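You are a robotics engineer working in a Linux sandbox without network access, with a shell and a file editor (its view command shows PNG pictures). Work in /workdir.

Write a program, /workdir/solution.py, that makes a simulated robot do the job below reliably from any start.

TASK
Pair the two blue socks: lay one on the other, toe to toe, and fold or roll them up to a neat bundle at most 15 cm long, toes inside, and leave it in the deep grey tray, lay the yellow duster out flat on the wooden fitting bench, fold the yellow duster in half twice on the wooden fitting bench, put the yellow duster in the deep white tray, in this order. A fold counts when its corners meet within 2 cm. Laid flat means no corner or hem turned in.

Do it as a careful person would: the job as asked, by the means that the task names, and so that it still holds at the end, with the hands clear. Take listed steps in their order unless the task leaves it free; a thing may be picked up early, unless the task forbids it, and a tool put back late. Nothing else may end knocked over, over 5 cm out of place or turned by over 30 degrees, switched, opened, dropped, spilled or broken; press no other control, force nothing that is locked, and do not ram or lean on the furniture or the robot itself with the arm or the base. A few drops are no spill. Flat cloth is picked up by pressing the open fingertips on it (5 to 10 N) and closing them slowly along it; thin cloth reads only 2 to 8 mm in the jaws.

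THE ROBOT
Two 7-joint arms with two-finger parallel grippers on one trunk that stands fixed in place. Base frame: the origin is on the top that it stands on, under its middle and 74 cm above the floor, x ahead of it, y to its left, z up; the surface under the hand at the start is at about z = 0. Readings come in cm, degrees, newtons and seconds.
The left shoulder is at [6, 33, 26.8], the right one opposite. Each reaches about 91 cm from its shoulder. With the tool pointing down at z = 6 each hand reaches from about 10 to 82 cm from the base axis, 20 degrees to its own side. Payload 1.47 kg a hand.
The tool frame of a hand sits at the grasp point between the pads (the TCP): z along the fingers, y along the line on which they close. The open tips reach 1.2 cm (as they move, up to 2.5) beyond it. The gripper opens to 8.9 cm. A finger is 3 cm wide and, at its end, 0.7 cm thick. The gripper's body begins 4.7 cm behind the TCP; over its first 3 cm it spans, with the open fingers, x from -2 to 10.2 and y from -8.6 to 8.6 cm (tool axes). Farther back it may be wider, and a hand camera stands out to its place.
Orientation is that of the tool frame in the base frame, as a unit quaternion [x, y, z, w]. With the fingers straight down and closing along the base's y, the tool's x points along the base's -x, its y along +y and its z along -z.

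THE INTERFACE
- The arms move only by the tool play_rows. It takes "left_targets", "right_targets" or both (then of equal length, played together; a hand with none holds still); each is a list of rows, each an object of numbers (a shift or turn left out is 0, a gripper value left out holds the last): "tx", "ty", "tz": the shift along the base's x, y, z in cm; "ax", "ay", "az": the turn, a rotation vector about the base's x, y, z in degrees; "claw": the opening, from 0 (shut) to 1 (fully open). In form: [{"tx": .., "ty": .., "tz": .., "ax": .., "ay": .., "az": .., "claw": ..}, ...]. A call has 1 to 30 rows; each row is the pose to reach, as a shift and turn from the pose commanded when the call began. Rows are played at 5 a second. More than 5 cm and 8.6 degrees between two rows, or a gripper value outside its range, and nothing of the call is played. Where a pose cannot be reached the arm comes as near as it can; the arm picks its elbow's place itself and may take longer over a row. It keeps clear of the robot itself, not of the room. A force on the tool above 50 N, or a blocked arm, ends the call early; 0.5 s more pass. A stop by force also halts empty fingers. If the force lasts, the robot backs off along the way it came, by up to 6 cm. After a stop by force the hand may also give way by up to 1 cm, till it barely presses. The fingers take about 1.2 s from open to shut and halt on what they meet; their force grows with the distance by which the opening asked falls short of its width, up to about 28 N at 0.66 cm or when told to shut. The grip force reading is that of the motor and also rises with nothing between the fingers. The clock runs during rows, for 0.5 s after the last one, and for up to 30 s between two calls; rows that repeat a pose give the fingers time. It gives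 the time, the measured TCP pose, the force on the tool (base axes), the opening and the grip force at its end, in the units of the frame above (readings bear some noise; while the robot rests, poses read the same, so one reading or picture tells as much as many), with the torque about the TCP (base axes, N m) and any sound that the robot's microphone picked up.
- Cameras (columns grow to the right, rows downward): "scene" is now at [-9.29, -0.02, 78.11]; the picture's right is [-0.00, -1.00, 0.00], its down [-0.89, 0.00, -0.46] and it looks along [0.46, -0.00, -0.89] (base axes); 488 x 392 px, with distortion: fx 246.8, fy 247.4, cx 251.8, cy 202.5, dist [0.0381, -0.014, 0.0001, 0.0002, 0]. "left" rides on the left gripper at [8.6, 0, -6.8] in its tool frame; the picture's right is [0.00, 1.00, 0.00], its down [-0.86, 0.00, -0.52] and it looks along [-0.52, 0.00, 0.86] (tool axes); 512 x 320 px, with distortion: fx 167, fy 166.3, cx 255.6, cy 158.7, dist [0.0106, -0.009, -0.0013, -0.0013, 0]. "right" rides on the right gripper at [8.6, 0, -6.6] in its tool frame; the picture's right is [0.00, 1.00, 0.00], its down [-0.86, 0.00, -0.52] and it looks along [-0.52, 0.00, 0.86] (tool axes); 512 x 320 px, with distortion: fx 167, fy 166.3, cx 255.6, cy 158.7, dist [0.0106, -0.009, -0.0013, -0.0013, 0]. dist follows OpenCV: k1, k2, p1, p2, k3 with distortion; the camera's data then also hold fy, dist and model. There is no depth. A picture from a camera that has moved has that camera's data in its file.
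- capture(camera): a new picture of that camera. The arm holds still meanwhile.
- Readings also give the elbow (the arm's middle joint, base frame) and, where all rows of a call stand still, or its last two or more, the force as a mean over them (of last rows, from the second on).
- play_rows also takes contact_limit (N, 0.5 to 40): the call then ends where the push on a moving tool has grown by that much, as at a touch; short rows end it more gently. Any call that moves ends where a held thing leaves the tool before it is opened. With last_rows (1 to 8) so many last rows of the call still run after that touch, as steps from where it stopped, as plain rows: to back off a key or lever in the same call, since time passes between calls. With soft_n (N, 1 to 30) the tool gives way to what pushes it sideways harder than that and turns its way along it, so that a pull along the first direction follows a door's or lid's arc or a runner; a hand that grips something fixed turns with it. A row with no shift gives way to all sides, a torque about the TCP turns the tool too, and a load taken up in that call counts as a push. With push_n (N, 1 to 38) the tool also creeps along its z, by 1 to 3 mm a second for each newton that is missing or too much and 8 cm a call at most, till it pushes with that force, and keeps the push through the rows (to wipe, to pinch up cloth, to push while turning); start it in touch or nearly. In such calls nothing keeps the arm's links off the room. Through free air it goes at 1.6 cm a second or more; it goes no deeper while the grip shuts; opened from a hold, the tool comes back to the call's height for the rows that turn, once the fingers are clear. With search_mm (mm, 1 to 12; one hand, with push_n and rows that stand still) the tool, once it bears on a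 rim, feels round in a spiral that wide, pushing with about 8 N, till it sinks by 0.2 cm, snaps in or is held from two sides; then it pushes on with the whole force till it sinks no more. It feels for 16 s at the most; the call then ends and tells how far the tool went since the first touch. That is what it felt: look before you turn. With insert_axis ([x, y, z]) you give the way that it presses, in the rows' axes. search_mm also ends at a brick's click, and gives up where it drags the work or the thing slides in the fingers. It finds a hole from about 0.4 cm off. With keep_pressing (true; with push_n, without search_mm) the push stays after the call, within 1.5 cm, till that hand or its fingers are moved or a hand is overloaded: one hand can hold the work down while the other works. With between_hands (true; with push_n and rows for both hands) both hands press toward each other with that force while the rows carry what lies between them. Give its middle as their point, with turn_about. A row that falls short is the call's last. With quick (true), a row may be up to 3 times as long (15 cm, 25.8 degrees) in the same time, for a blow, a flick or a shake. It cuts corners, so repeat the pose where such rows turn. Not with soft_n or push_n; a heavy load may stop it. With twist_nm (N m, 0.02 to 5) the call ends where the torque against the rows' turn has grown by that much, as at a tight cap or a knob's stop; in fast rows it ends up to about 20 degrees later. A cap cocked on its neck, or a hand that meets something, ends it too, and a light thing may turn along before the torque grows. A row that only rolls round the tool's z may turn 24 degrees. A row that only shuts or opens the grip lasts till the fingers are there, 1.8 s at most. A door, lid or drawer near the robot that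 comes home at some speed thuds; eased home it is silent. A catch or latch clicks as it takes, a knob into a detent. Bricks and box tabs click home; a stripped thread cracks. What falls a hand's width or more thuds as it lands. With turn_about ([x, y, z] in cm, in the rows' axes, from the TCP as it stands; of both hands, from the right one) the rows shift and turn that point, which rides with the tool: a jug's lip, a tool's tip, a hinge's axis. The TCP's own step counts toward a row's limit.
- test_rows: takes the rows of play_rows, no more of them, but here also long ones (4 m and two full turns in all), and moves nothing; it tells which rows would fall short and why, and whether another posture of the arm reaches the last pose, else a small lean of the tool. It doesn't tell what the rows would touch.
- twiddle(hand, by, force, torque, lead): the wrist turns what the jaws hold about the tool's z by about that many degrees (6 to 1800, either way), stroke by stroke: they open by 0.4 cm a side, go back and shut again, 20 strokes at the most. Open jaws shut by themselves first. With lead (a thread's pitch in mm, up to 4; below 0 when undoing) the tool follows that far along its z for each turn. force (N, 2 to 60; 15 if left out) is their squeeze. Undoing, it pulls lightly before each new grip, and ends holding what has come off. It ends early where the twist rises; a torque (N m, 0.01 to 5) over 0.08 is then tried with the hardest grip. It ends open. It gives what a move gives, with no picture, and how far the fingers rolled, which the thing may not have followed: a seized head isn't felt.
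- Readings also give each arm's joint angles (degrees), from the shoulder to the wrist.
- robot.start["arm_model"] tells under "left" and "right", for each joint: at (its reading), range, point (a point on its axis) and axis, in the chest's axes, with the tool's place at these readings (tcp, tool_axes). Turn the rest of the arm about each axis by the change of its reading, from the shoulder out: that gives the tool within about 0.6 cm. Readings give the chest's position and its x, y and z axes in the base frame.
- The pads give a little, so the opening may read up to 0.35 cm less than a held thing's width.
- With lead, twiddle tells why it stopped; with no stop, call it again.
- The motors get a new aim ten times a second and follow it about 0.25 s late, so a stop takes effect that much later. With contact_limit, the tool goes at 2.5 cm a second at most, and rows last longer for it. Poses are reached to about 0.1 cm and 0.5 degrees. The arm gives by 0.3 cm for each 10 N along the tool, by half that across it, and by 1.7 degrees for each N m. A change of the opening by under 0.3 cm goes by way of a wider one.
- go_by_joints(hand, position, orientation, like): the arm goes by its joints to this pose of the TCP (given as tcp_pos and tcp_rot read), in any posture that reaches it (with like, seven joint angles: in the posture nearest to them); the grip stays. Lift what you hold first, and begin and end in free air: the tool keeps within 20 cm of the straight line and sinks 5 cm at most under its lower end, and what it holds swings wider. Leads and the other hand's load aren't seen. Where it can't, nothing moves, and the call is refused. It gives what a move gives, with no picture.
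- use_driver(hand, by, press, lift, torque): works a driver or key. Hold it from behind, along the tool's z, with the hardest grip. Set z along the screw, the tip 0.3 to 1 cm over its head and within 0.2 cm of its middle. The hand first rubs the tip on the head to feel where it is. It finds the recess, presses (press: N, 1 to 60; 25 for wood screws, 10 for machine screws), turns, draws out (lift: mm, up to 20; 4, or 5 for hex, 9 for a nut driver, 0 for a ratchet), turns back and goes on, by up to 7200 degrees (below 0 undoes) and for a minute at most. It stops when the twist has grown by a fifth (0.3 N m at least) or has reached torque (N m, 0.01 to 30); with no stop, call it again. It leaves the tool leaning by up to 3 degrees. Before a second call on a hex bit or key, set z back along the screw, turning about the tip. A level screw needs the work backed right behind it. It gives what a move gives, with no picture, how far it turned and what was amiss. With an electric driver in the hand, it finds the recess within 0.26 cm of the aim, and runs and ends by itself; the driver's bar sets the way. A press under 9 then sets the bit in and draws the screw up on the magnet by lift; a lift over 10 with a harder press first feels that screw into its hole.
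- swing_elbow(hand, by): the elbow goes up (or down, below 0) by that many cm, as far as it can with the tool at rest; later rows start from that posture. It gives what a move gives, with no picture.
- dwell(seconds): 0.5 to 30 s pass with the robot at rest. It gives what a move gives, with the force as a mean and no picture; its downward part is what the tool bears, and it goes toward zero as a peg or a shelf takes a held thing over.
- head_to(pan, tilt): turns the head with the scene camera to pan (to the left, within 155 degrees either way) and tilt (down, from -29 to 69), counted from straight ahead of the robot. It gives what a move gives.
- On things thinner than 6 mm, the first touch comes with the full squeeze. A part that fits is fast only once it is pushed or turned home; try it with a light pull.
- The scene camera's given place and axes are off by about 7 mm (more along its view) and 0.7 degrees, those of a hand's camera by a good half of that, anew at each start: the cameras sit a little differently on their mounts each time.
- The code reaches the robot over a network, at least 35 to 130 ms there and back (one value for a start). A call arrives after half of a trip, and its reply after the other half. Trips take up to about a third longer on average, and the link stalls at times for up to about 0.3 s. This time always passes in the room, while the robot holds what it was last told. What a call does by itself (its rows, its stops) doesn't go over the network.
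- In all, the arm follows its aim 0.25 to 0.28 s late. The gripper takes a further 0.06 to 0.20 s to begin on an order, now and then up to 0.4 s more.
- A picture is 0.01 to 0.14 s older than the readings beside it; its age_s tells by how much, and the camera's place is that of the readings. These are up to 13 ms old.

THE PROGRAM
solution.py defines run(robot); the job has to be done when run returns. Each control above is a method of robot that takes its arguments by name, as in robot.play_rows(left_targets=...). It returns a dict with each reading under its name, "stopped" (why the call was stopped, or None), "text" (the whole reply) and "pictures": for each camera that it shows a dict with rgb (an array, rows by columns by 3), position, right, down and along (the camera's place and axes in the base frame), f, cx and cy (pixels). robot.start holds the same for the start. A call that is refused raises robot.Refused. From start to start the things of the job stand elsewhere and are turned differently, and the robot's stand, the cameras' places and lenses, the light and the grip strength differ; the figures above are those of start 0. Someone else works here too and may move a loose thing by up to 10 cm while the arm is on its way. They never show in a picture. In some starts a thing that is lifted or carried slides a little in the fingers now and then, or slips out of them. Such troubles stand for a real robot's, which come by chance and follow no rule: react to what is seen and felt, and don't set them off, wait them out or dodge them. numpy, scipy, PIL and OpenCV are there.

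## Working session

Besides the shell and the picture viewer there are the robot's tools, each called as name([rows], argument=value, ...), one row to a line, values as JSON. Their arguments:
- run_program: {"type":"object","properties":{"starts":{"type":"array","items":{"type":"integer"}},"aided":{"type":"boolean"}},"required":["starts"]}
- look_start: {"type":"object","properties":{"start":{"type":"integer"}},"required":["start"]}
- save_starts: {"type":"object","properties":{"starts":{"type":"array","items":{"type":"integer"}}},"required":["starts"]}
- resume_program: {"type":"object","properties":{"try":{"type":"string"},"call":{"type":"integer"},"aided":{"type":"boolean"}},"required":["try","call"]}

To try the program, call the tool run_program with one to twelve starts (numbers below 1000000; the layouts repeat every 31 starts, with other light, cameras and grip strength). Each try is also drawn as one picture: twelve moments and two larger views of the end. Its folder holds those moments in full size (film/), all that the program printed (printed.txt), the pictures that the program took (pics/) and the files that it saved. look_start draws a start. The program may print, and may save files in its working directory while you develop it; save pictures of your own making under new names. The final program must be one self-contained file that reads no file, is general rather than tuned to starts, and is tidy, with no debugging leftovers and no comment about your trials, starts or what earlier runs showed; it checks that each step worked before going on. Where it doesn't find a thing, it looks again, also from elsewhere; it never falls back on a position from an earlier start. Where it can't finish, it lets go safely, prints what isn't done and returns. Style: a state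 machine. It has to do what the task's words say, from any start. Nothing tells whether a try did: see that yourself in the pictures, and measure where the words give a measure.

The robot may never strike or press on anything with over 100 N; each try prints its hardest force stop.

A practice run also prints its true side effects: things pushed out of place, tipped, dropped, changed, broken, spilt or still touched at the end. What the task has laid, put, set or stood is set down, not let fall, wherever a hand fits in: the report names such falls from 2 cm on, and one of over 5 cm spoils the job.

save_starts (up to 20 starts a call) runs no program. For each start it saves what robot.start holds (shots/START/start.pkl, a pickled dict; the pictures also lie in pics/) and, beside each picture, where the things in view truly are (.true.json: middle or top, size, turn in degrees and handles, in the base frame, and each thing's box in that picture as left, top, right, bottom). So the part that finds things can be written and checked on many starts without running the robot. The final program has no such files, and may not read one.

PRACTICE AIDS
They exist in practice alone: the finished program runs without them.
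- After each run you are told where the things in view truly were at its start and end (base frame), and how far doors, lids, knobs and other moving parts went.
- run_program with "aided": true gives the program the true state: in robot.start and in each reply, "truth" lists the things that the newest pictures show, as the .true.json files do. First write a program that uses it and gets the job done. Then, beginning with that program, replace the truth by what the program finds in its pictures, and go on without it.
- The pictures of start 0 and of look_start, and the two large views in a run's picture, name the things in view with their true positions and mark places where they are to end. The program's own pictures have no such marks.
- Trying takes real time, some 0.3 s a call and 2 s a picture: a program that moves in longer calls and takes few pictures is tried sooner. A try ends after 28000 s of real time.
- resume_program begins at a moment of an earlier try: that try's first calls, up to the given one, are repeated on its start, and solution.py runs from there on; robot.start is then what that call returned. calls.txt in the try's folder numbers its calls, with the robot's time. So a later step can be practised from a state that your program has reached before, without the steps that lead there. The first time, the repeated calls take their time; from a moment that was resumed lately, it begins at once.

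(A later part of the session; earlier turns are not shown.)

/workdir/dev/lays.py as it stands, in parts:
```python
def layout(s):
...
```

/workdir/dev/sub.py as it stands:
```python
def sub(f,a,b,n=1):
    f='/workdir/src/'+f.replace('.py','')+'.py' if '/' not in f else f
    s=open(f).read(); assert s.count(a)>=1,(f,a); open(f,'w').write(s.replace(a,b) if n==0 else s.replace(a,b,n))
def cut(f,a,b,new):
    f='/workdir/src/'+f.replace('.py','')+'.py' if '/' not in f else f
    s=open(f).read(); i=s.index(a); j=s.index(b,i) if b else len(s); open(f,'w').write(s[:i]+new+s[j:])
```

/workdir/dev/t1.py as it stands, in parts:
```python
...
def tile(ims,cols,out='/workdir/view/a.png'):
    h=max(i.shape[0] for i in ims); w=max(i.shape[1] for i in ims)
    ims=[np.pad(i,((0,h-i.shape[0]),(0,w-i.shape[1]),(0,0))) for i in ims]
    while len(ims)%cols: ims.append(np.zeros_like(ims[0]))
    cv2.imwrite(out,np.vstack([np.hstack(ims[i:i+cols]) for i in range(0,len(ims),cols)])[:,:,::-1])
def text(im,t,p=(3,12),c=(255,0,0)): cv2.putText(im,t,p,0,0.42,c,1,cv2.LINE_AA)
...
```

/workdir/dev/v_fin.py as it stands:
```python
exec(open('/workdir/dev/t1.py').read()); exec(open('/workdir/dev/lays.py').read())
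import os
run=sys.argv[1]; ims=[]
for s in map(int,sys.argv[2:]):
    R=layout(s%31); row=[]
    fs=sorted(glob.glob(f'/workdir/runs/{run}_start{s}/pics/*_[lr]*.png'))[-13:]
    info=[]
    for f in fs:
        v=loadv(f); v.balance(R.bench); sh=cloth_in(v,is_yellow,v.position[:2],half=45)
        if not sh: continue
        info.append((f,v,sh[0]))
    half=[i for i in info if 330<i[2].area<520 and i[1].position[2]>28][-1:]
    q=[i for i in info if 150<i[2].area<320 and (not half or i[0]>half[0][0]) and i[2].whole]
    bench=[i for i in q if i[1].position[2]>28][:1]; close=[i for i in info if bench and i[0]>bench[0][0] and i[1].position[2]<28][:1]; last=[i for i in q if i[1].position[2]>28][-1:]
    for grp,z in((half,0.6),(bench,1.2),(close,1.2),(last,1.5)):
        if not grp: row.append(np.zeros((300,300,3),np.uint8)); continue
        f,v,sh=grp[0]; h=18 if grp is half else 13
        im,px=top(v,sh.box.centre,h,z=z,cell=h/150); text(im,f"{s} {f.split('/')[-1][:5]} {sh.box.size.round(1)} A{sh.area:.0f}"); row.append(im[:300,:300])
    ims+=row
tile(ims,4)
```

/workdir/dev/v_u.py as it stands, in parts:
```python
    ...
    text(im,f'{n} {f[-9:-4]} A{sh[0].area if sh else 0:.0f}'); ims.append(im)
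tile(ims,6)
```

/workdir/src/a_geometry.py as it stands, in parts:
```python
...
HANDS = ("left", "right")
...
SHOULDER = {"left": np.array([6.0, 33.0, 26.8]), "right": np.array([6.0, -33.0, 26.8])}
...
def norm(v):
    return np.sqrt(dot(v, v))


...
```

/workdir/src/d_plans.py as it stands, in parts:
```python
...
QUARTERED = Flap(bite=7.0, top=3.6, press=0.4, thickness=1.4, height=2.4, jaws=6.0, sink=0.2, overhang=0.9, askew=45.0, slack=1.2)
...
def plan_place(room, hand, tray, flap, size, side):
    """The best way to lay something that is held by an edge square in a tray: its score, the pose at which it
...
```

View /workdir/view/a.png

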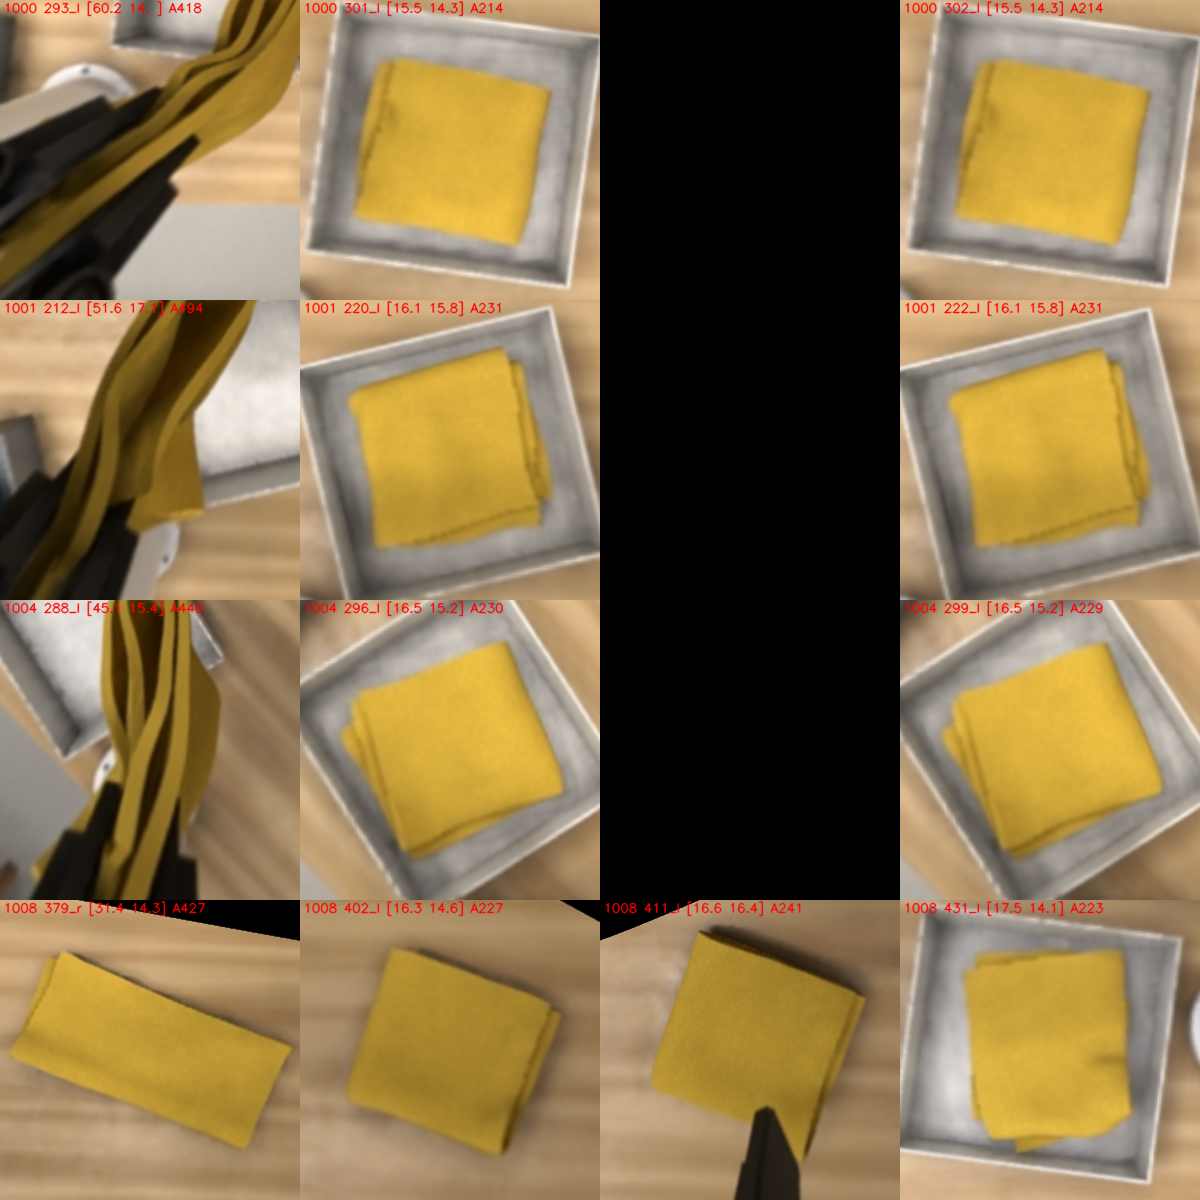

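```bash
cd /workdir; python - <<'EOF'
exec(open('/workdir/dev/sub.py').read())
sub('/workdir/dev/v_fin.py','[-13:]','[-20:]')
sub('/workdir/dev/v_fin.py','330<i[2].area<520 and','330<i[2].area<520 and i[2].box.size[0]<36 and i[2].area>.8*i[2].box.size.prod() and')
sub('/workdir/dev/v_fin.py','(close,1.2),','')
sub('/workdir/dev/v_fin.py','tile(ims,4)','tile(ims,6)')
sub('/workdir/dev/v_fin.py','h/150','h/125'); sub('/workdir/dev/v_fin.py','300,300,3','250,250,3'); sub('/workdir/dev/v_fin.py',':300,:300',':250,:250'); sub('/workdir/dev/v_fin.py','else 13','else 12')
EOF
python dev/v_fin.py 047 1000 1001 1002 1003 1004 1005 1006 1007 1008 1009 1010 1011
```

```text
(no output)
```

View /workdir/view/a.png

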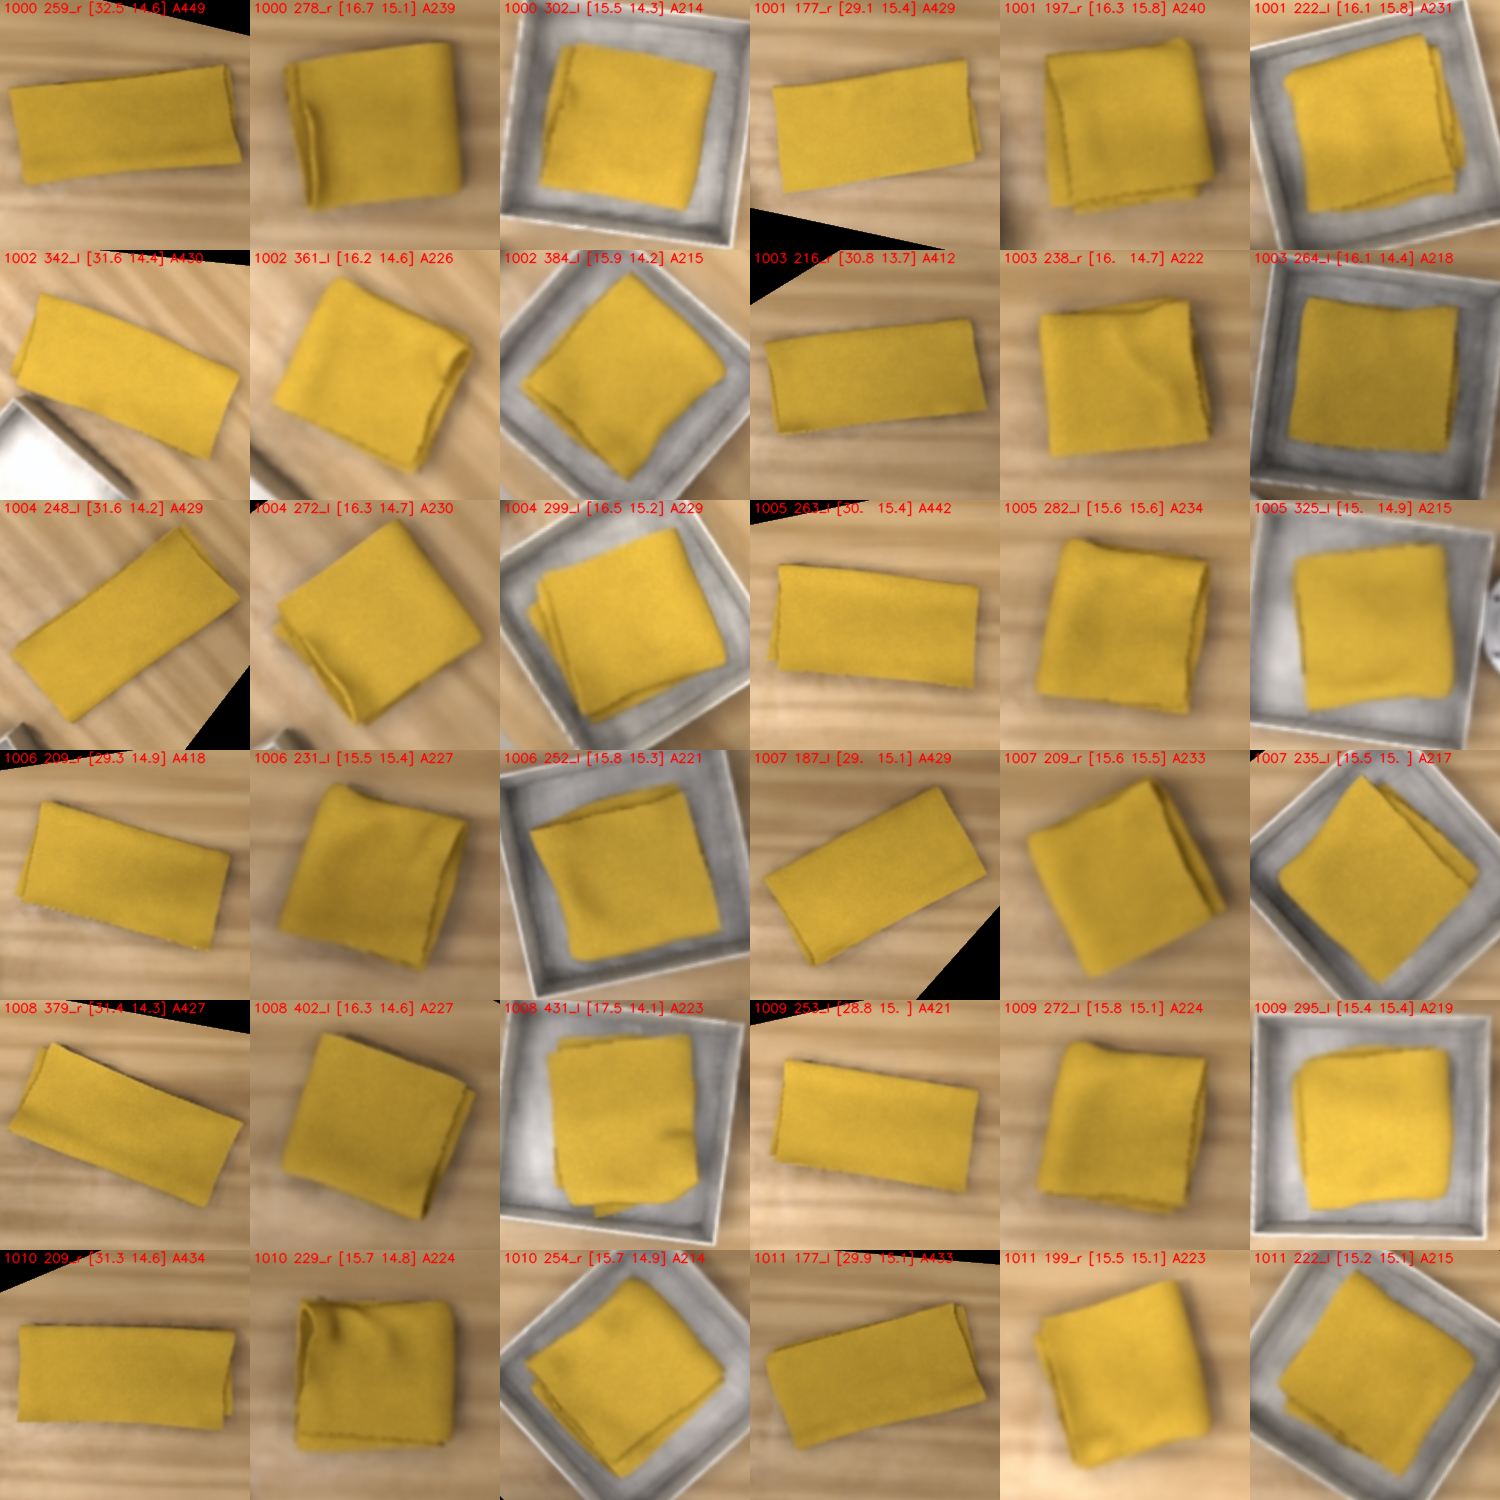

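```bash
cd /workdir; for r in 044 046; do for f in runs/${r}_start*/log.txt; do echo "$(echo $f | cut -c6-8,15-17) $(grep -h 'R fold' $f | head -1 | cut -c8-62) | $(grep -h 'R stow\|R tray\|PAT free' $f | head -1| cut -c1-110)"; done; done; for s in 1000 1001 1002 1003 1004 1005 1006 1007 1008 1009 1010 1011; do echo $s $(awk '{d=$2-p; p=$2; printf "%s%.0f ", substr($4,1,1), d}' runs/047_start$s/calls.txt | tr ' ' '\n' | tail -62 | tr '\n' ' ' | sed 's/c0/c/g'); done
```

```text
044651 S m1.8 u 1.0,0.8,-0.8 v -0.1,-0.2,-0.2 z 0.3,0.8,2.0,2. | R stow S m1.8 u 1.0,0.9,-0.8 v -0.2,-0.5,0.2 z 0.7,1.1,1.8,3.0 top 3.7 size 14.9,15.2 area 213
044652 L m7.0 u 0.7,0.6,-6.2 v -0.5,0.2,0.1 z 0.3,0.5,1.2,4.7  | R stow L m2.1 u 1.5,1.8,0.5 v -0.6,-0.4,1.1 z 0.7,0.7,1.2,2.8 top 4.9 size 16.4,14.3 area 223
044655 L m2.0 u 0.1,1.0,0.2 v -1.0,0.5,1.1 z 0.3,0.8,0.6,2.0 t | R stow L m2.2 u 0.8,1.4,0.3 v -0.8,0.8,1.4 z 0.7,1.0,0.7,1.5 top 3.6 size 16.2,15.4 area 233
044656  | 
044658 L m2.1 u 1.2,0.4,-0.4 v -0.4,0.7,0.9 z 0.3,0.8,1.1,2.5  | R stow L m1.8 u 0.5,0.4,-0.8 v 0.4,1.1,1.6 z 0.7,1.1,1.6,2.3 top 4.3 size 15.1,15.0 area 215
044659 S m1.8 u 1.5,1.5,0.3 v 0.3,0.4,-1.0 z 0.3,0.7,1.3,2.1 t | R stow S m2.0 u 1.5,1.9,1.4 v 0.9,0.6,-0.6 z 0.7,0.7,1.2,2.7 top 3.7 size 15.2,15.3 area 216
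044660 S m1.4 u 0.8,0.6,-0.5 v -0.2,-0.2,0.1 z 0.3,1.0,1.5,2.0 | R stow S m1.7 u 1.0,0.8,-0.6 v -0.5,-0.6,0.0 z 0.7,1.2,2.0,2.6 top 3.4 size 14.7,15.3 area 211
044662 S m1.5 u 0.9,1.3,-0.1 v 0.4,0.8,0.7 z 0.3,0.9,1.4,2.2 t | R stow S m1.4 u 0.6,1.1,-0.1 v 0.1,0.5,1.1 z 0.7,1.2,2.1,3.6 top 3.9 size 15.3,15.5 area 220
044665 S m1.5 u 0.8,0.7,-0.4 v 0.1,-1.0,-0.8 z 0.5,1.0,1.5,2.4 | R stow S m2.4 u 1.2,1.7,0.6 v -0.1,-1.8,-1.0 z 0.7,1.2,1.7,3.3 top 4.1 size 14.7,15.8 area 216
044666 S m1.7 u 1.4,0.5,-0.2 v 0.2,0.2,-0.4 z 0.3,1.0,1.6,2.5  | R stow S m1.8 u 1.8,0.8,0.5 v 0.4,0.5,0.5 z 0.7,1.0,1.6,3.0 top 3.9 size 15.2,15.5 area 217
044669 S m1.5 u 0.5,0.8,-0.8 v -0.2,-0.2,-0.3 z 0.3,0.8,1.4,2. | R stow S m1.7 u 0.6,1.0,-0.5 v -0.4,-0.5,0.2 z 0.7,1.0,1.6,2.5 top 3.6 size 15.0,15.5 area 220
044670 S m2.1 u 1.6,0.8,-0.3 v 0.2,0.6,-0.7 z 0.3,0.8,1.4,2.5  | R stow S m2.5 u 2.5,1.9,0.9 v 0.4,0.5,-0.1 z 0.7,0.8,1.3,2.9 top 3.5 size 15.6,15.4 area 223
046682 S m1.9 u 1.7,0.4,-0.1 v -0.9,-0.0,-0.7 z 0.3,0.4,1.7,2. | PAT free b0.0 up0.0 m2.7 u 2.3,0.7,0.6 v -1.4,-0.7,-1.0 z 0.7,0.9,1.8,3.2 top 3.7 L1 2.5,5.5
046686 S m2.4 u 0.8,2.3,0.7 v 0.7,0.7,1.1 z 0.3,0.8,1.1,2.0 to | PAT free b1.5 up0.0 m1.6 u 0.1,1.3,0.0 v 1.6,0.8,1.4 z 0.7,2.0,2.1,3.2 top 4.1 L1 3.7,2.6
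046689 S m1.8 u 1.5,1.0,0.4 v 0.2,0.6,-1.2 z 0.3,0.8,1.3,2.4 t | PAT free b0.0 up1.5 m1.8 u 1.7,1.3,1.0 v 0.4,0.1,-1.2 z 0.7,0.8,1.7,2.8 top 3.4 L1 3.4,3.9
046690 L m1.6 u 1.4,1.4,0.1 v -0.0,0.6,0.9 z 0.3,0.8,1.4,2.2 t | PAT free b0.0 up0.0 m2.2 u 2.1,2.1,0.7 v -0.6,-0.1,0.6 z 1.0,0.7,1.2,2.5 top 4.0 L1 1.9,4.7
046691 S m1.2 u 0.8,1.2,0.2 v -0.4,-0.2,0.1 z 0.3,0.7,1.3,1.9  | PAT free b1.5 up0.0 m1.5 u 0.7,1.0,0.0 v -0.5,-0.3,0.7 z 0.9,2.0,2.5,2.9 top 4.6 L1 4.7,3.0
046693 S m1.6 u 0.8,0.8,-0.7 v -0.1,0.2,0.3 z 0.3,1.0,1.6,2.1  | PAT free b0.0 up1.5 m2.1 u 2.1,1.9,0.2 v 0.0,-0.4,0.6 z 0.7,1.3,1.8,2.4 top 3.6 L1 3.3,3.5
046697 S m2.3 u 1.1,-0.5,-1.2 v -0.0,0.2,-0.1 z 0.3,0.9,1.5,2. | PAT free b0.0 up0.0 m1.9 u 1.0,-0.1,-0.8 v -0.3,0.1,0.2 z 0.7,1.2,2.0,2.7 top 4.1 L1 3.7,3.5
046700 S m1.8 u 0.7,1.7,0.5 v 0.2,-0.5,-0.8 z 0.3,1.2,1.2,2.1  | PAT free b1.5 up0.0 m1.9 u 0.9,1.7,0.2 v 0.2,-0.7,-0.8 z 0.7,1.8,1.7,2.8 top 3.3 L1 3.9,5.2
046701 S m1.4 u 1.2,1.4,-0.0 v -0.3,0.3,0.4 z 0.3,0.8,1.3,2.0  | PAT free b0.0 up1.5 m1.8 u 1.0,1.2,-0.3 v -0.4,-0.0,0.8 z 0.7,1.2,1.6,2.4 top 3.8 L1 4.0,3.1
046702 S m2.3 u 0.8,2.1,0.3 v 0.5,0.7,1.3 z 0.3,0.8,1.1,1.7 to | PAT free b0.0 up0.0 m2.2 u 0.6,1.3,-0.2 v 0.6,-0.6,1.0 z 0.7,1.5,1.3,1.9 top 3.8 L1 3.7,2.7
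046708 S m1.5 u 1.0,0.8,-0.4 v -0.2,0.1,-0.1 z 0.3,0.8,1.3,2.0 | PAT free b1.5 up0.0 m1.7 u 0.7,0.3,-1.0 v -1.0,-0.9,-0.6 z 0.7,1.3,2.0,2.7 top 3.8 L1 5.0,4.6
046713 S m1.2 u 1.1,0.5,0.0 v -0.4,-0.1,-0.1 z 0.3,0.7,1.8,2.7 | PAT free b0.0 up1.5 m1.6 u 1.6,0.7,0.3 v -0.2,-0.4,-0.3 z 0.7,0.9,1.7,2.7 top 4.1 L1 3.5,4.7
1000 g2 g2 g2 c c g2 g2 c c p2 p2 p2 p1 p9 p4 p3 p2 p1 g3 g2 g2 c p1 g2 c g2 c g2 c p1 p2 p1 p5 p4 p2 p5 p2 p2 g2 c p2 g4 g2 c p2 g3 c p1 p2 p1 p5 p4 g3 c p6 p1 p3 p2 p1 g2 c c
1001 g2 g2 c c g2 g2 c c p2 p2 p2 p1 p5 p4 p3 p1 p2 g2 g2 g2 c p2 g5 c g2 c g2 c p2 p2 p1 p5 p4 p2 p5 p2 p1 g2 c p2 g3 g3 c p2 g4 c p1 p2 p1 p6 p4 g2 c p6 p1 p3 p2 p2 g2 c g1 c
1002 g1 c p2 g2 g3 c c g2 g2 c c p2 p2 p2 p1 p9 p3 p3 p1 p2 g3 g2 c p1 g1 c g2 c g2 c p2 p2 p1 p5 p4 p2 p5 p2 p2 g2 c g2 c p2 g2 c p1 p2 p1 p7 p4 g3 c p5 p1 p3 p2 p1 g2 c g2 c
1003 c g2 g2 c c p2 p2 p2 p1 p9 p4 p3 p1 p2 g3 g2 g2 c p1 g1 c g3 c g1 c p1 p2 p1 p6 p4 p2 p1 p2 p5 p2 p2 g2 c p2 g3 g2 c p2 g3 g2 c p1 p2 p1 p6 p4 g3 c p6 p1 p3 p2 g2 g2 g3 c c
1004 c c p2 p2 p2 p1 p9 p4 p3 p1 p2 g2 g2 g2 c p1 g4 g1 c g2 g1 c g1 g1 c p1 p2 p1 p6 p4 p2 p5 p2 p2 g1 g1 c g2 g1 c p2 g3 g1 c p1 p2 p1 p5 p4 g2 g1 c p5 p1 p3 p2 p1 g3 g1 c g1 c
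1005 g3 g2 g2 c p1 g2 c g3 c g3 c p2 p2 p1 p5 p4 p2 p5 p2 p2 g2 c g4 c p2 g3 g2 c p1 p2 p1 p6 p5 g2 g3 c p6 p1 p3 p2 p1 g3 c c p2 g2 c p1 p2 p1 p5 p4 g2 c p5 p1 p3 p2 p2 g3 c c
1006 p2 g3 g1 g2 c c g2 g2 c c p2 p2 p2 p1 p9 p4 p3 p1 p2 g3 g2 c p2 g3 g2 g2 c g2 c g2 c p1 p2 p1 p5 p4 p2 p5 p2 p2 g2 c g4 c p2 g3 c p1 p2 p1 p5 p4 g3 c p5 p1 p3 p2 p1 g2 c c
1007 g2 c c g2 g2 c c p2 p2 p2 p1 p9 p4 p3 p1 p1 g2 g3 c p2 g3 g2 g2 c g4 c g3 c p1 p2 p1 p5 p4 p2 p5 p2 p2 g2 c g3 g2 c p2 g3 g2 c p1 p2 p1 p5 p4 g3 c p6 p1 p3 p2 g3 g2 g3 c c
1008 p2 p2 p2 p1 p9 p4 p4 p2 p2 g2 g3 c p2 g4 g3 c g3 g1 c g2 g1 c p2 p2 p1 p5 p4 p2 p5 p2 p2 g2 g1 c g3 g2 g1 c p2 g3 g3 g1 c p1 p2 p2 p6 p4 g3 g2 g1 c p6 p1 p3 p2 p2 g3 g1 c g1 c
1009 p2 g2 g2 g3 c c g2 g2 c c p2 p2 p2 p1 p5 p4 p4 p2 p2 g3 g2 g2 c p1 g2 c g3 c g2 c p2 p2 p1 p5 p4 p2 p5 p2 p2 g2 c g4 c p2 g3 g3 c p1 p2 p1 p6 p4 g4 c p5 p1 p3 p2 p1 g2 c c
1010 g2 g2 c c g2 g2 c c p2 p2 p2 p1 p8 p4 p3 p2 p2 g2 g2 g2 c p2 g2 c g2 c g2 c p2 p2 p1 p6 p4 p2 p5 p2 p2 g2 c p2 g3 g3 c p2 g3 g2 c p1 p2 p2 p5 p4 g3 c p6 p1 p4 p2 p2 g2 c c
1011 p3 g1 g3 c c g1 g2 c c p2 p2 p1 p1 p9 p3 p4 p2 p1 g2 g2 c p2 g3 g2 g3 c g2 c g2 c p1 p2 p1 p5 p4 p2 p5 p2 p2 g1 c g3 g2 c p3 g3 c p1 p2 p1 p5 p4 g2 c p5 p1 p3 p2 p1 g1 c c
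```

```bash
cd /workdir; sed -n '/^class Room/,/def within_reach/p' src/a_geometry.py; sed -n '/def balls\|class Arm/,/def at_joints/p' src/a_geometry.py | head -50
```

```text
class Room:
    """The bench, the walls that may stand along it, the trays on it, and how the arms best keep clear of these."""

    def __init__(self, bench):
        self.bench = bench
        self.trays = {}
        normals = unit(bench.angle + np.arange(4) * 90.0)
        offsets = normals @ bench.centre + np.tile(bench.size / 2, 2)
        back = 1 if offsets[1] > offsets[3] else 3
        right_end = 0 if normals[0, 1] < normals[2, 1] else 2
        self.wall_normals = normals[[back, right_end]]
        self.wall_offsets = np.maximum(offsets[[back, right_end]], self.wall_normals @ SHOULDER["right"][:2] + Arm.RADII[0] + 0.7)
        self.swivel = {hand: self.best_swivel(hand) for hand in HANDS}
        self.home = {hand: self.aside(hand) for hand in HANDS}
        self.idle = {hand: self.arm(hand, self.home[hand]) for hand in HANDS}

    def best_swivel(self, hand):
        """An elbow that would stand under the shelf is kept swung away from the wall, and any other straight up."""
        under_shelf = self.wall_offsets[0] - SHOULDER[hand][:2] @ self.wall_normals[0] < SHELF_DEPTH + 15.0
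        return -SWIVEL * np.sign(self.wall_normals[0, 1]) * under_shelf

    def arm(self, hand, pose):
        return Arm.at_pose(hand, pose, self.swivel[hand] + pose.swivel)

    def aside(self, hand, box=None, other=None):
        """Where an idle hand waits: far to its own side, and clear of a box at which the other arm looks."""
        bearing, reach, swivel = (v.ravel() for v in np.meshgrid(SIGN[hand] * np.arange(-45.0, 61.0, 5.0), np.arange(29.0, 62.0, 2.0), (0.0, SWIVEL)))
        poses = Pose(SHOULDER[hand][:2] + reach[:, None] * unit(bearing), CLEAR, bearing, swivel=swivel)
        arm = self.arm(hand, poses)
        score = SIGN[hand] * poses.xy[:, 1] - reach - swivel / 3 + 30 * np.minimum(self.clearance(arm), 1.0)
        if box:
            score += 8 * np.minimum(box.distance(poses.xy), 10.0) + 30 * np.minimum(arm.gap(other), 3.0)
        return poses.at(score.argmax())

    def off_trays(self, xy):
        return np.min([tray.distance(xy) for tray in self.trays.values()], axis=0) if self.trays else np.inf

    def off_obstacles(self, xy):
        """How far points of the bench top are from the trays and the robot's own feet."""
        feet = [norm(xy - foot[:2]) - 7.5 for foot in (*SHOULDER.values(), np.zeros(2))]
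        return np.minimum(np.min(feet, axis=0), self.off_trays(xy))

    def free(self, xy):
        """How far points are inside the clear part of the bench top."""
        return np.minimum(-self.bench.distance(xy), self.off_obstacles(xy))

    def off_walls(self, arm):
        """How far each part of an arm is from the walls and the shelf. The narrow room under the shelf counts double."""
        gaps = self.wall_offsets - arm.centres[..., :2] @ self.wall_normals.T - arm.radii[:, None]
        before = self.wall_offsets[0] - SHELF_DEPTH - arm.ridge.centres[..., :2] @ self.wall_normals[0]
        under = SHELF_HEIGHT - arm.ridge.centres[..., 2]
        off_shelf = np.hypot(np.maximum(before, 0.0), np.maximum(under, 0.0)) + np.minimum(np.maximum(before, under), 0.0) - arm.ridge.radii
        return np.concatenate([np.minimum(gaps[..., 0], gaps[..., 1]), 2 * off_shelf], axis=-1)

    def off_rims(self, pose, opening):
        """How far the gripper is from the walls of the trays, with both fingers inside or both outside them."""
        points = pose.gripper(opening)
        over = points[..., 2] - TRAY_HEIGHT
        asides = (tray.distance(points[..., :2]) * np.sign(tray.distance(pose.xy))[..., None] for tray in self.trays.values())
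        return np.min([np.where(over > 0, np.hypot(aside, over), aside).min(axis=-1) for aside in asides], axis=0) - 0.5

    def off_robot(self, arm):
        """How far an arm is from the robot's fixed parts."""
        xy = arm.centres[..., :2]
        off_bases = [(norm(xy - base[:2]) - ARM_BASE - arm.radii)[..., Arm.HAND].min(axis=-1) for base in SHOULDER.values()]
        off_shoulder = arm.gap(Balls([SHOULDER[OTHER[arm.hand]]], [SHOULDER_BULK]))
        return np.min([(norm(xy) - MAST - arm.radii).min(axis=-1), off_shoulder, *off_bases], axis=0)

    def clearance(self, arm):
        """The room, in cm, that an arm has left to its own limits, the robot and the walls."""
        return np.minimum(arm.limits, np.minimum(self.off_walls(arm).min(axis=-1), self.off_robot(arm)))

    def margin(self, hand, pose, alone=False):
        """An arm's clearance at poses, and when it works alone also that to the other arm at home."""
        arm = self.arm(hand, pose)
        return np.minimum(self.clearance(arm), arm.gap(self.idle[OTHER[hand]])) if alone else self.clearance(arm)

    def leaning(self, hand, pose, alone=False):
        """The least extra lean, away from the shoulder or toward it, that brings poses within
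        reach, and the margin that they have with it."""
        margin = np.array(self.margin(hand, pose))
        lean, short = np.array(pose.at(...).lean), margin < 0
        if short.any():
            tight, extras = pose.at(short), np.r_[0.0, np.outer((5, 10, 15, 20, 26, 32, 38, 45), (1, -1)).ravel()][:, None]
            leans = tight.lean + extras[..., None] * direction(tight.xy - SHOULDER[hand][:2])
            margins = self.margin(hand, replace(tight, lean=leans))
            pick = np.argmax(np.minimum(margins, 0.0) + (margins >= 0) - np.abs(extras) / 50 - 99 * (norm(leans) > 55), axis=0), range(short.sum())
            lean[short], margin[short] = leans[pick], margins[pick]
        return lean, self.margin(hand, replace(pose, lean=lean), alone) if alone else margin

    def within_reach(self, hand, pose):
class Arm(Balls):
    """An arm in one posture or many. It is given by the directions of its upper arm, of the elbow's
    hinge, of its forearm and from the wrist joint to the flange, and by the tool's axes."""
    RADII = np.array([8.8, 6.7, 6.5, 5.0, 6.0, 5.5, 10.5, 7.5, 4.5, 5.0, 5.0])
    RIDGE_RADII = np.array([6.0, 6.0, 5.2, 5.0, 5.0, 5.5, 5.0])
    HAND = slice(-3, None)

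    def __init__(self, hand, upper, hinge, fore, offset, tool):
        self.hand, self.upper, self.hinge, self.fore, self.offset, self.tool = hand, upper, hinge, fore, offset, tool
        camera, across, fingers = tool
        elbow = self.elbow = SHOULDER[hand] + UPPER_ARM[0] * upper + UPPER_ARM[1] * normal(hinge, upper)
        wrist = self.wrist = elbow + FOREARM[0] * fore + FOREARM[1] * normal(hinge, fore)
        flange = self.flange = wrist + WRIST_OFFSET * offset
        self.tip = flange + HAND_LENGTH * fingers
        body, hub, tube = self.tip - 9.5 * fingers, elbow - 9.0 * hinge, wrist - 24.3 * fore
        parts = [SHOULDER[hand] + 15.5 * upper, elbow - 8.0 * hinge, elbow + 1.5 * hinge, *(wrist - back * fore for back in (28.0, 21.0, 11.0)),
                 wrist, flange, body + 8.6 * camera, body + 3.0 * across, body - 3.0 * across]
        ridge = [*(hub + (tube - hub) * share for share in (0.4, 0.7, 1.0)), wrist - 16.0 * fore, wrist - 8.0 * fore, wrist, flange]
        super().__init__(np.stack(np.broadcast_arrays(*parts), -2), self.RADII)
        self.ridge = Balls(np.stack(np.broadcast_arrays(*ridge), -2), self.RIDGE_RADII)     # a closer fit of its highest parts
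        self.limits = np.inf        # how far it is from the ends of its reach

    @staticmethod
    def at_joints(hand, joints):
```

```bash
cd /workdir; python - <<'EOF'
exec(open('/workdir/dev/t1.py').read()); exec(open('/workdir/dev/lays.py').read())
for s in range(31):
    R=layout(s); t=R.trays.get('white')
    if t is None: print(s,'?'); continue
    out=[]
    for hand,side in product(HANDS,(-90,90)):
        sc,p,ly=plan_place(R,hand,t,QUARTERED,np.array([21.,21.]),side)
        if sc>-8: out.append(f'{hand[0]}{side:+d} {sc:.1f} tilt{norm(p.lean):.0f}')
    print(s,R.bench.centre,R.bench.size,R.bench.angle,'tray',t.centre,'d%.0f'%norm(t.centre-SHOULDER['left'][:2]),out)
ims=[]
for s in range(1000,1012):
    fs=sorted(glob.glob(f'/workdir/runs/047_start{s}/pics/*_[lr]*.png'))
    f=fs[-3] if s!=1005 else fs[-6]
    im=cv2.imread(f)[:,70:445,::-1].copy(); text(im,f'{s} {f[-13:]}'); ims.append(im)
tile(ims,4)
EOF
```

```text
0 [34.5 -0.5] [134.  78.] -90.0 tray [25.4  9.8] d30 ['l-90 -0.4 tilt0', 'l+90 -0.4 tilt0', 'r-90 -0.5 tilt0', 'r+90 -0.4 tilt0']
1 [34.5 19.5] [134.  78.] -90.0 tray [30.2 33.6] d24 ['l-90 -0.5 tilt0', 'l+90 -0.5 tilt0', 'r+90 -3.9 tilt15']
2 [29.5 24.5] [134.  78.] -90.0 tray [ 6.8 52.7] d20 ['l-90 -1.6 tilt10', 'l+90 -2.0 tilt15']
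3 [17.  -3.5] [134.  78.] -135.0 tray [16.  11.4] d24 ['l-90 -0.8 tilt5', 'l+90 -2.4 tilt15']
4 [34.5 -0.5] [134.  78.] -90.0 tray [21.3 16.4] d23 ['l-90 -0.9 tilt5', 'l+90 -0.8 tilt5', 'r-90 -0.7 tilt0', 'r+90 -1.1 tilt5']
5 [27.6  7.1] [134.  78.] -135.0 tray [36.6 14. ] d36 ['l-90 -0.4 tilt0', 'l+90 -0.4 tilt0', 'r-90 -0.4 tilt0', 'r+90 -0.4 tilt0']
6 [29.5 24.5] [134.  78.] -90.0 tray [13.  51.1] d19 ['l-90 -2.1 tilt15', 'l+90 -1.6 tilt10']
7 [34.5 -0.5] [134.  78.] -90.0 tray [16.5 13. ] d23 ['l-90 -0.4 tilt0', 'l+90 -3.4 tilt20', 'r-90 -2.7 tilt0', 'r+90 -2.4 tilt0']
8 [34.5 -0.5] [134.  78.] -90.0 tray [23.6 15.4] d25 ['l-90 -0.3 tilt0', 'l+90 -0.4 tilt0', 'r-90 -0.7 tilt0', 'r+90 -0.5 tilt0']
9 [34.5 -0.5] [134.  78.] -90.0 tray [24.  18.1] d23 ['l-90 -0.4 tilt0', 'l+90 -0.8 tilt5', 'r-90 -0.7 tilt0', 'r+90 -0.7 tilt0']
10 [24.   3.5] [134.  78.] -135.0 tray [27.6 41.4] d23 ['l-90 -1.0 tilt5', 'l+90 -0.4 tilt0']
11 [34.5 -0.5] [134.  78.] -90.0 tray [22.3 17.4] d23 ['l-90 -0.8 tilt5', 'l+90 -0.9 tilt5', 'r-90 -0.8 tilt0', 'r+90 -1.3 tilt5']
12 [24.   3.5] [134.  78.] -135.0 tray [26.4 38.4] d21 ['l-90 -1.7 tilt10', 'l+90 -0.9 tilt5']
13 [29.5 24.5] [134.  78.] -90.0 tray [ 6.  50.8] d18 ['l-90 -2.0 tilt10', 'l+90 -2.9 tilt20']
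14 [34.5 19.5] [134.  78.] -90.0 tray [26.2 43.6] d23 ['l-90 -0.9 tilt5', 'l+90 -1.3 tilt5']
15 [34.5 -0.5] [134.  78.] -90.0 tray [28.8 19.9] d26 ['l-90 -0.4 tilt0', 'l+90 -0.4 tilt0', 'r-90 -0.6 tilt0', 'r+90 -0.4 tilt0']
16 [29.5 24.5] [134.  78.] -90.0 tray [ 4.6 53.2] d20 ['l-90 -0.9 tilt5', 'l+90 -2.2 tilt15']
17 [29.5 24.5] [134.  78.] -90.0 tray [ 5.3 54.8] d22 ['l-90 -0.5 tilt0', 'l+90 -2.0 tilt15']
18 [34.5 -0.5] [134.  78.] -90.0 tray [29.5 19.6] d27 ['l-90 -0.4 tilt0', 'l+90 -0.4 tilt0', 'r-90 -0.6 tilt0', 'r+90 -0.4 tilt0']
19 [34.5 -0.5] [134.  78.] -90.0 tray [30.3 21.4] d27 ['l-90 -0.5 tilt0', 'l+90 -0.4 tilt0', 'r-90 -0.5 tilt0', 'r+90 -0.4 tilt0']
20 [34.5 -0.5] [134.  78.] -90.0 tray [18.  14.5] d22 ['l-90 -0.7 tilt0', 'l+90 -1.5 tilt10', 'r-90 -0.9 tilt0', 'r+90 -1.8 tilt5']
21 [17.  -3.5] [134.  78.] -135.0 tray [17.7 14.3] d22 ['l-90 -0.5 tilt0', 'l+90 -0.5 tilt0']
22 [29.5 24.5] [134.  78.] -90.0 tray [ 5.1 54.8] d22 ['l-90 -0.5 tilt0', 'l+90 -2.0 tilt15']
23 [29.5 24.5] [134.  78.] -90.0 tray [16.1 52.6] d22 ['l-90 -1.2 tilt5', 'l+90 -0.9 tilt5']
24 [24.   3.5] [134.  78.] -135.0 tray [25.4 22. ] d22 ['l-90 -0.5 tilt0', 'l+90 -0.5 tilt0', 'r-90 -5.9 tilt15', 'r+90 -3.3 tilt20']
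25 [24.   3.5] [134.  78.] -135.0 tray [28.8 41. ] d24 ['l-90 -0.8 tilt5', 'l+90 -0.4 tilt0']
26 [34.5 -0.5] [134.  78.] -90.0 tray [24.3 13. ] d27 ['l-90 -0.5 tilt0', 'l+90 -0.5 tilt0', 'r-90 -0.6 tilt0', 'r+90 -0.4 tilt0']
27 [27.6  7.1] [134.  78.] -135.0 tray [30.2 46.1] d28 ['l-90 -0.4 tilt0', 'l+90 -0.5 tilt0']
28 [24.   3.5] [134.  78.] -135.0 tray [29.7 36.4] d24 ['l-90 -0.5 tilt0', 'l+90 -0.3 tilt0']
29 [29.5 24.5] [134.  78.] -90.0 tray [ 3.8 51.9] d19 ['l-90 -1.6 tilt10', 'l+90 -2.2 tilt15']
30 [29.5 14.5] [134.  78.] -90.0 tray [29.1 25. ] d24 ['l-90 -0.8 tilt5', 'l+90 -0.4 tilt0', 'r-90 -2.2 tilt15', 'r+90 -0.7 tilt0']
```

View /workdir/view/a.png

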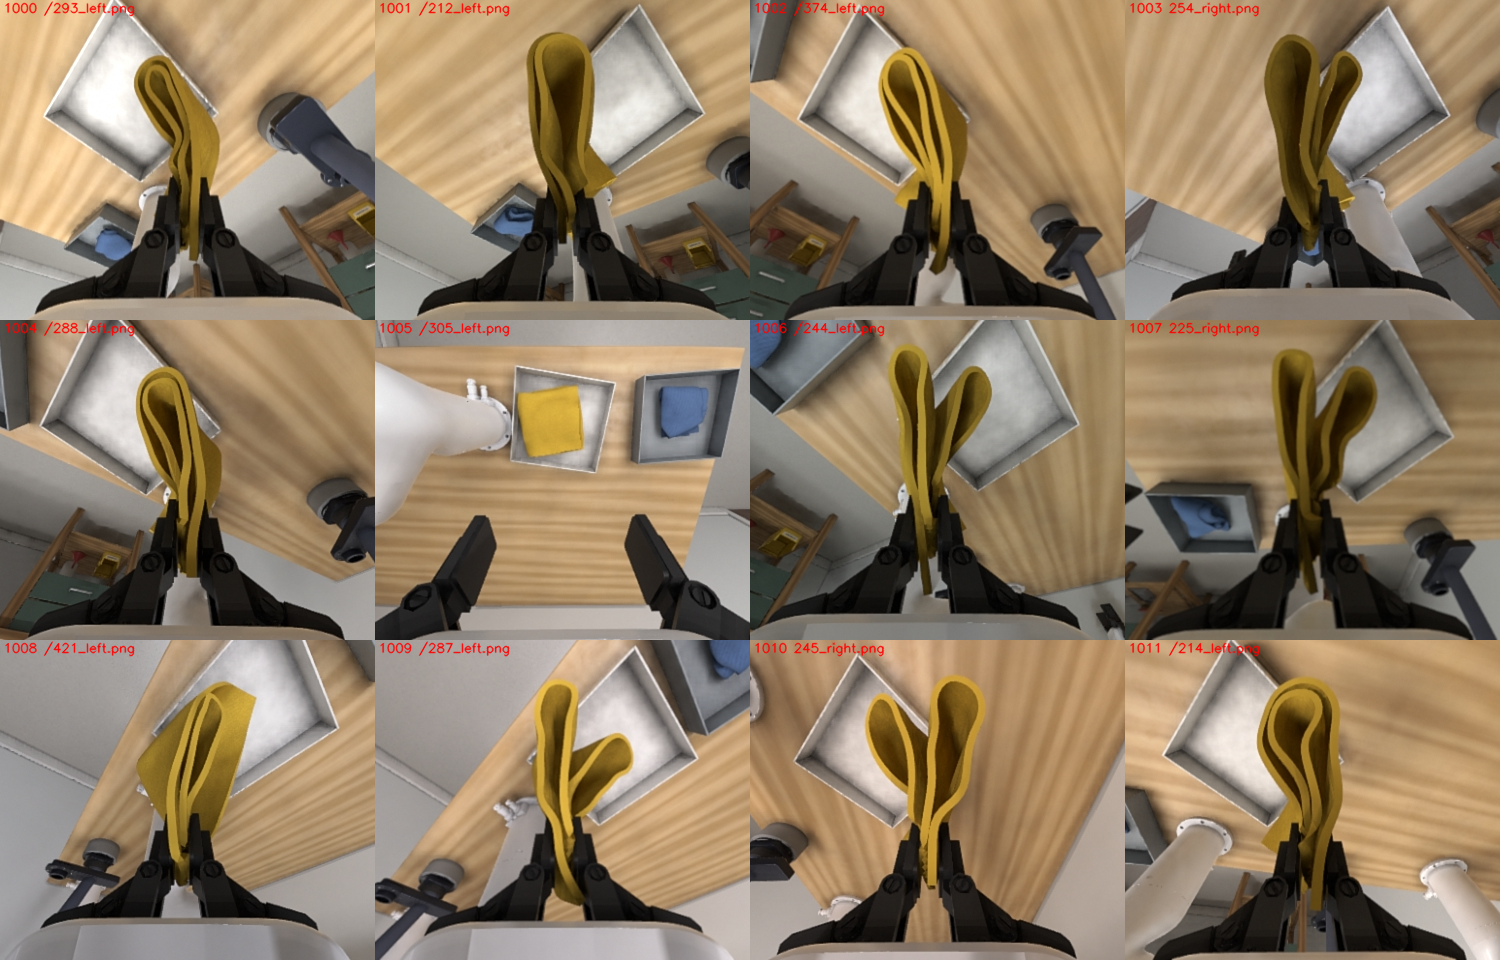

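```bash
cd /workdir; cat dev/fake.py; cat dev/rep.py | head -30; cat runs/047_start1005/pics/209_left.json; sed -n '/def route/,/^def in_rows/p' src/a_geometry.py; grep -n "def sweep" -A8 src/a_geometry.py
```

```text
exec(open('/workdir/dev/kin.py').read())
class Fake:
    """kinematic stand-in with the min-norm follower"""
    class Refused(Exception): pass
    def __init__(s,start,verbose=True):
        s.start=dict(pickle.load(open(f'/workdir/shots/{start}/start.pkl','rb'))); s.r=dict(s.start); s.verbose=verbose; s.rows=s.swings=0; s.room=None; s.worst={}; s.t=0
    def put(s,hand,J):
        a=Arm.at_joints(hand,J); s.r[hand+'_tcp_pos']=list(a.tip-finger_length(0.)*a.tool[2]); s.r[hand+'_tcp_rot']=list(Rotation.from_matrix(a.tool).inv().as_quat()); s.r[hand+'_joint angles']=list(J)
    def watch(s,hand,Q):
        a=Arm.at_joints(hand,Q)
        for k,x in(('wall',s.room.off_walls(a).min()),('clear',s.room.clearance(a).min()),('range',in_range(Q).min())): s.worst[k]=min(s.worst.get(k,9),round(float(x),1))
    def go_by_joints(s,hand,position,orientation,like):
        if s.verbose: print('swing',hand,np.round(position),np.round(like))
        p=Pose.of_tool(np.array(position),Rotation.from_quat(orientation),0.); q=follow(hand,np.array(like),[p]*3,0.)[-1]
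        Q=sweep(np.array(s.r[hand+'_joint angles']),q); t=Arm.at_joints(hand,Q).tip
        if norm(t[-1]-raised(p.xy,p.z))>0.5: raise s.Refused('out of reach')
        if norm(t-sweep(t[0],t[-1])).max()>22 or t[:,2].min()<min(t[0,2],t[-1,2])-5: raise s.Refused('bow')
        s.watch(hand,Q); s.t+=1+np.abs(Q[-1]-Q[0]).max()/60
        s.put(hand,q); s.swings+=1; return dict(s.r,stopped=None)
    def play_rows(s,**k):
        for hand in HANDS:
            if hand+'_targets' in k:
                T=k[hand+'_targets']; assert len(T)<=30; prev=(np.zeros(3),Rotation.identity()); P=[]
                for t in T:
                    cur=(np.array([t['tx'],t['ty'],t['tz']]),Rotation.from_rotvec([t['ax'],t['ay'],t['az']],degrees=True))
                    assert norm(cur[0]-prev[0])<5 and np.degrees((cur[1]*prev[1].inv()).magnitude())<8.6,(norm(cur[0]-prev[0]),np.degrees((cur[1]*prev[1].inv()).magnitude())); prev=cur
                    P.append(Pose.of_tool(np.array(s.r[hand+'_tcp_pos'])+cur[0],cur[1]*Rotation.from_quat(s.r[hand+'_tcp_rot']),0.))
                Q=follow(hand,np.array(s.r[hand+'_joint angles']),P,0.); s.watch(hand,Q); s.put(hand,Q[-1])
                s.r[hand+'_gripper_width']=max(T[-1]['claw']*OPEN,0.8); s.rows+=len(T)
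        s.t+=0.7+len(T)/5
        return dict(s.r,stopped=None)
    def swing_elbow(s,hand,by):
        q=np.array(s.r[hand+'_joint angles']); a=Arm.at_joints(hand,q); p=a.pose(0.); w=a.swivel(); z=a.elbow[2]+by; s.elbows=getattr(s,'elbows',0)+1
        for _ in range(40):
            w+=2*np.sign(w)*-np.sign(by); S=Arm.at_pose(hand,p,w).joints(); n=follow(hand,S[np.abs(S-q).max(1).argmin()],[p],0.)[0]
            if np.abs(n-q).max()>60: break
            q=n
            if (Arm.at_joints(hand,q).elbow[2]-z)*by>0: break
        s.put(hand,q); return dict(s.r,stopped=None)
import sys,glob,json,re,numpy as np,os
# rep.py RUN [starts]: one block per start with the true measures at each inspection
run=sys.argv[1]; only=os.environ.get('ONLY','')
dirs=sorted(glob.glob(f'/workdir/runs/{run}_start*'),key=lambda d:int(d.split('start')[1]))
N=lambda v:np.linalg.norm(v,axis=-1)
for d in dirs:
    s=int(d.split('start')[1])
    if sys.argv[2:] and str(s) not in sys.argv[2:]: continue
    out=[]; blue=[]; yell=None; state=''; t=0
    for line in open(d+'/log.txt'):
        if line.startswith('=='): state=line[3:].strip()
        elif line.startswith('['):
            m=re.search(r' t([\d.]+)',line); t=m[1] if m else t
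            if 'capture' in line: blue=[]
        elif line.startswith('     T'):
            c=np.array(json.loads(line[12:line.index(' top')])); top,op=float(line.split()[-3]),float(line.split()[-1])
            if 'T blue' in line: blue.append((c,top))
            else: yell=(c,top,op)
        elif line.startswith('SEEN'):
            seen=eval(line[5:]); sz='+'.join(f'{a}:{b[0]}x{b[1]}'+(f'/{c}' if 'socks' in state and state[-1]>'2' else '') for a,b,c in seen)
            if 'socks' in state and len(blue)==2 and state[-1]!='0' and only!='d':
                a,b=blue[0][0][:,:2],blue[1][0][:,:2]
                if state[-1]=='1':
                    if blue[0][0][:,2].mean()>blue[1][0][:,2].mean(): lo=1
                    else: lo=0
                a,b=blue[lo][0][:,:2],blue[1-lo][0][:,:2]
                o=a[2:].mean(0); w=(a[2]-a[3])/N(a[2]-a[3]); l=np.array([-w[1],w[0]]); l*=np.sign(l@(a[0]+b[0]-2*o)) if state[-1]<'3' else np.sign(-l[0]*w[1]+l[1]*w[0])*hand
                if state[-1]=='1': hand=np.sign(-l[0]*w[1]+l[1]*w[0])
                f=lambda p:'(%.1f,%.1f)'%((p-o)@l,(p-o)@w)
                x=f'S{state[-1]} {sz}'
{"position": [36.0, 9.0, 44.2], "right": [-0.6221, -0.7829, -0.0032], "down": [-0.7452, 0.5908, 0.3093], "along": [-0.2403, 0.1948, -0.9509], "f": 167.0, "cx": 255.6, "cy": 158.7, "fy": 166.3, "dist": [0.0106, -0.009, -0.0013, -0.0013, 0], "model": "radial", "age_s": 0.106}    def route(self, hand, start, ends, other):
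        """The least cramped way from a posture to one of several, direct or with one or two stops: its cramp and its postures."""
        backward = 0.5 * (ends[:, 1] < 0) * (self.swivel[hand] != 0)        # from there the elbow would rise on the way out
        direct = self.cramp(hand, start, ends, other) + backward
        ways = [(direct.min(), [ends[direct.argmin()]])]
        if direct.min() > 2 * STOP:
            z = max(Arm.at_joints(hand, np.array([start, ends[0]])).tip[:, 2].min(), CLEAR)
            stops = self.stops(hand, z, np.clip(SIGN[hand] * (start[6] + ends[0, 6]) / 2, -140.0, 140.0))
            out, onward = self.cramp(hand, start, stops, other) + STOP, self.cramp(hand, stops[:, None], ends, other) + backward
            end, onward = ends[onward.argmin(axis=1)], onward.min(axis=1)
            ways += [(out[i] + onward[i], [stops[i], end[i]]) for i in np.argsort(out + onward)[:1]]
            if min(cramp for cramp, _ in ways) > 4 * STOP:
                i, j = (v.ravel() for v in np.meshgrid(np.argsort(out)[:16], np.argsort(onward)[:16]))
                total = out[i] + self.cramp(hand, stops[i], stops[j], other) + STOP + onward[j]
                ways += [(total[k], [stops[i[k]], stops[j[k]], end[j[k]]]) for k in np.argsort(total)[:1]]
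        return min(ways, key=lambda way: way[0])


def sweep(start, end):
    """Evenly spaced steps from start to end, along a new axis before the last."""
    return start[..., None, :] + (end - start)[..., None, :] * np.linspace(0.0, 1.0, 15)[:, None]


def in_rows(starts, paths, step, most_swing=7.8):
517:def sweep(start, end):
518-    """Evenly spaced steps from start to end, along a new axis before the last."""
519-    return start[..., None, :] + (end - start)[..., None, :] * np.linspace(0.0, 1.0, 15)[:, None]
520-
521-
522-def in_rows(starts, paths, step, most_swing=7.8):
523-    """Paths cut into rows of step cm at most, so that both hands pass their poses together."""
524-    rows = {hand: [] for hand in paths}
525-    for goals in zip(*paths.values()):
```

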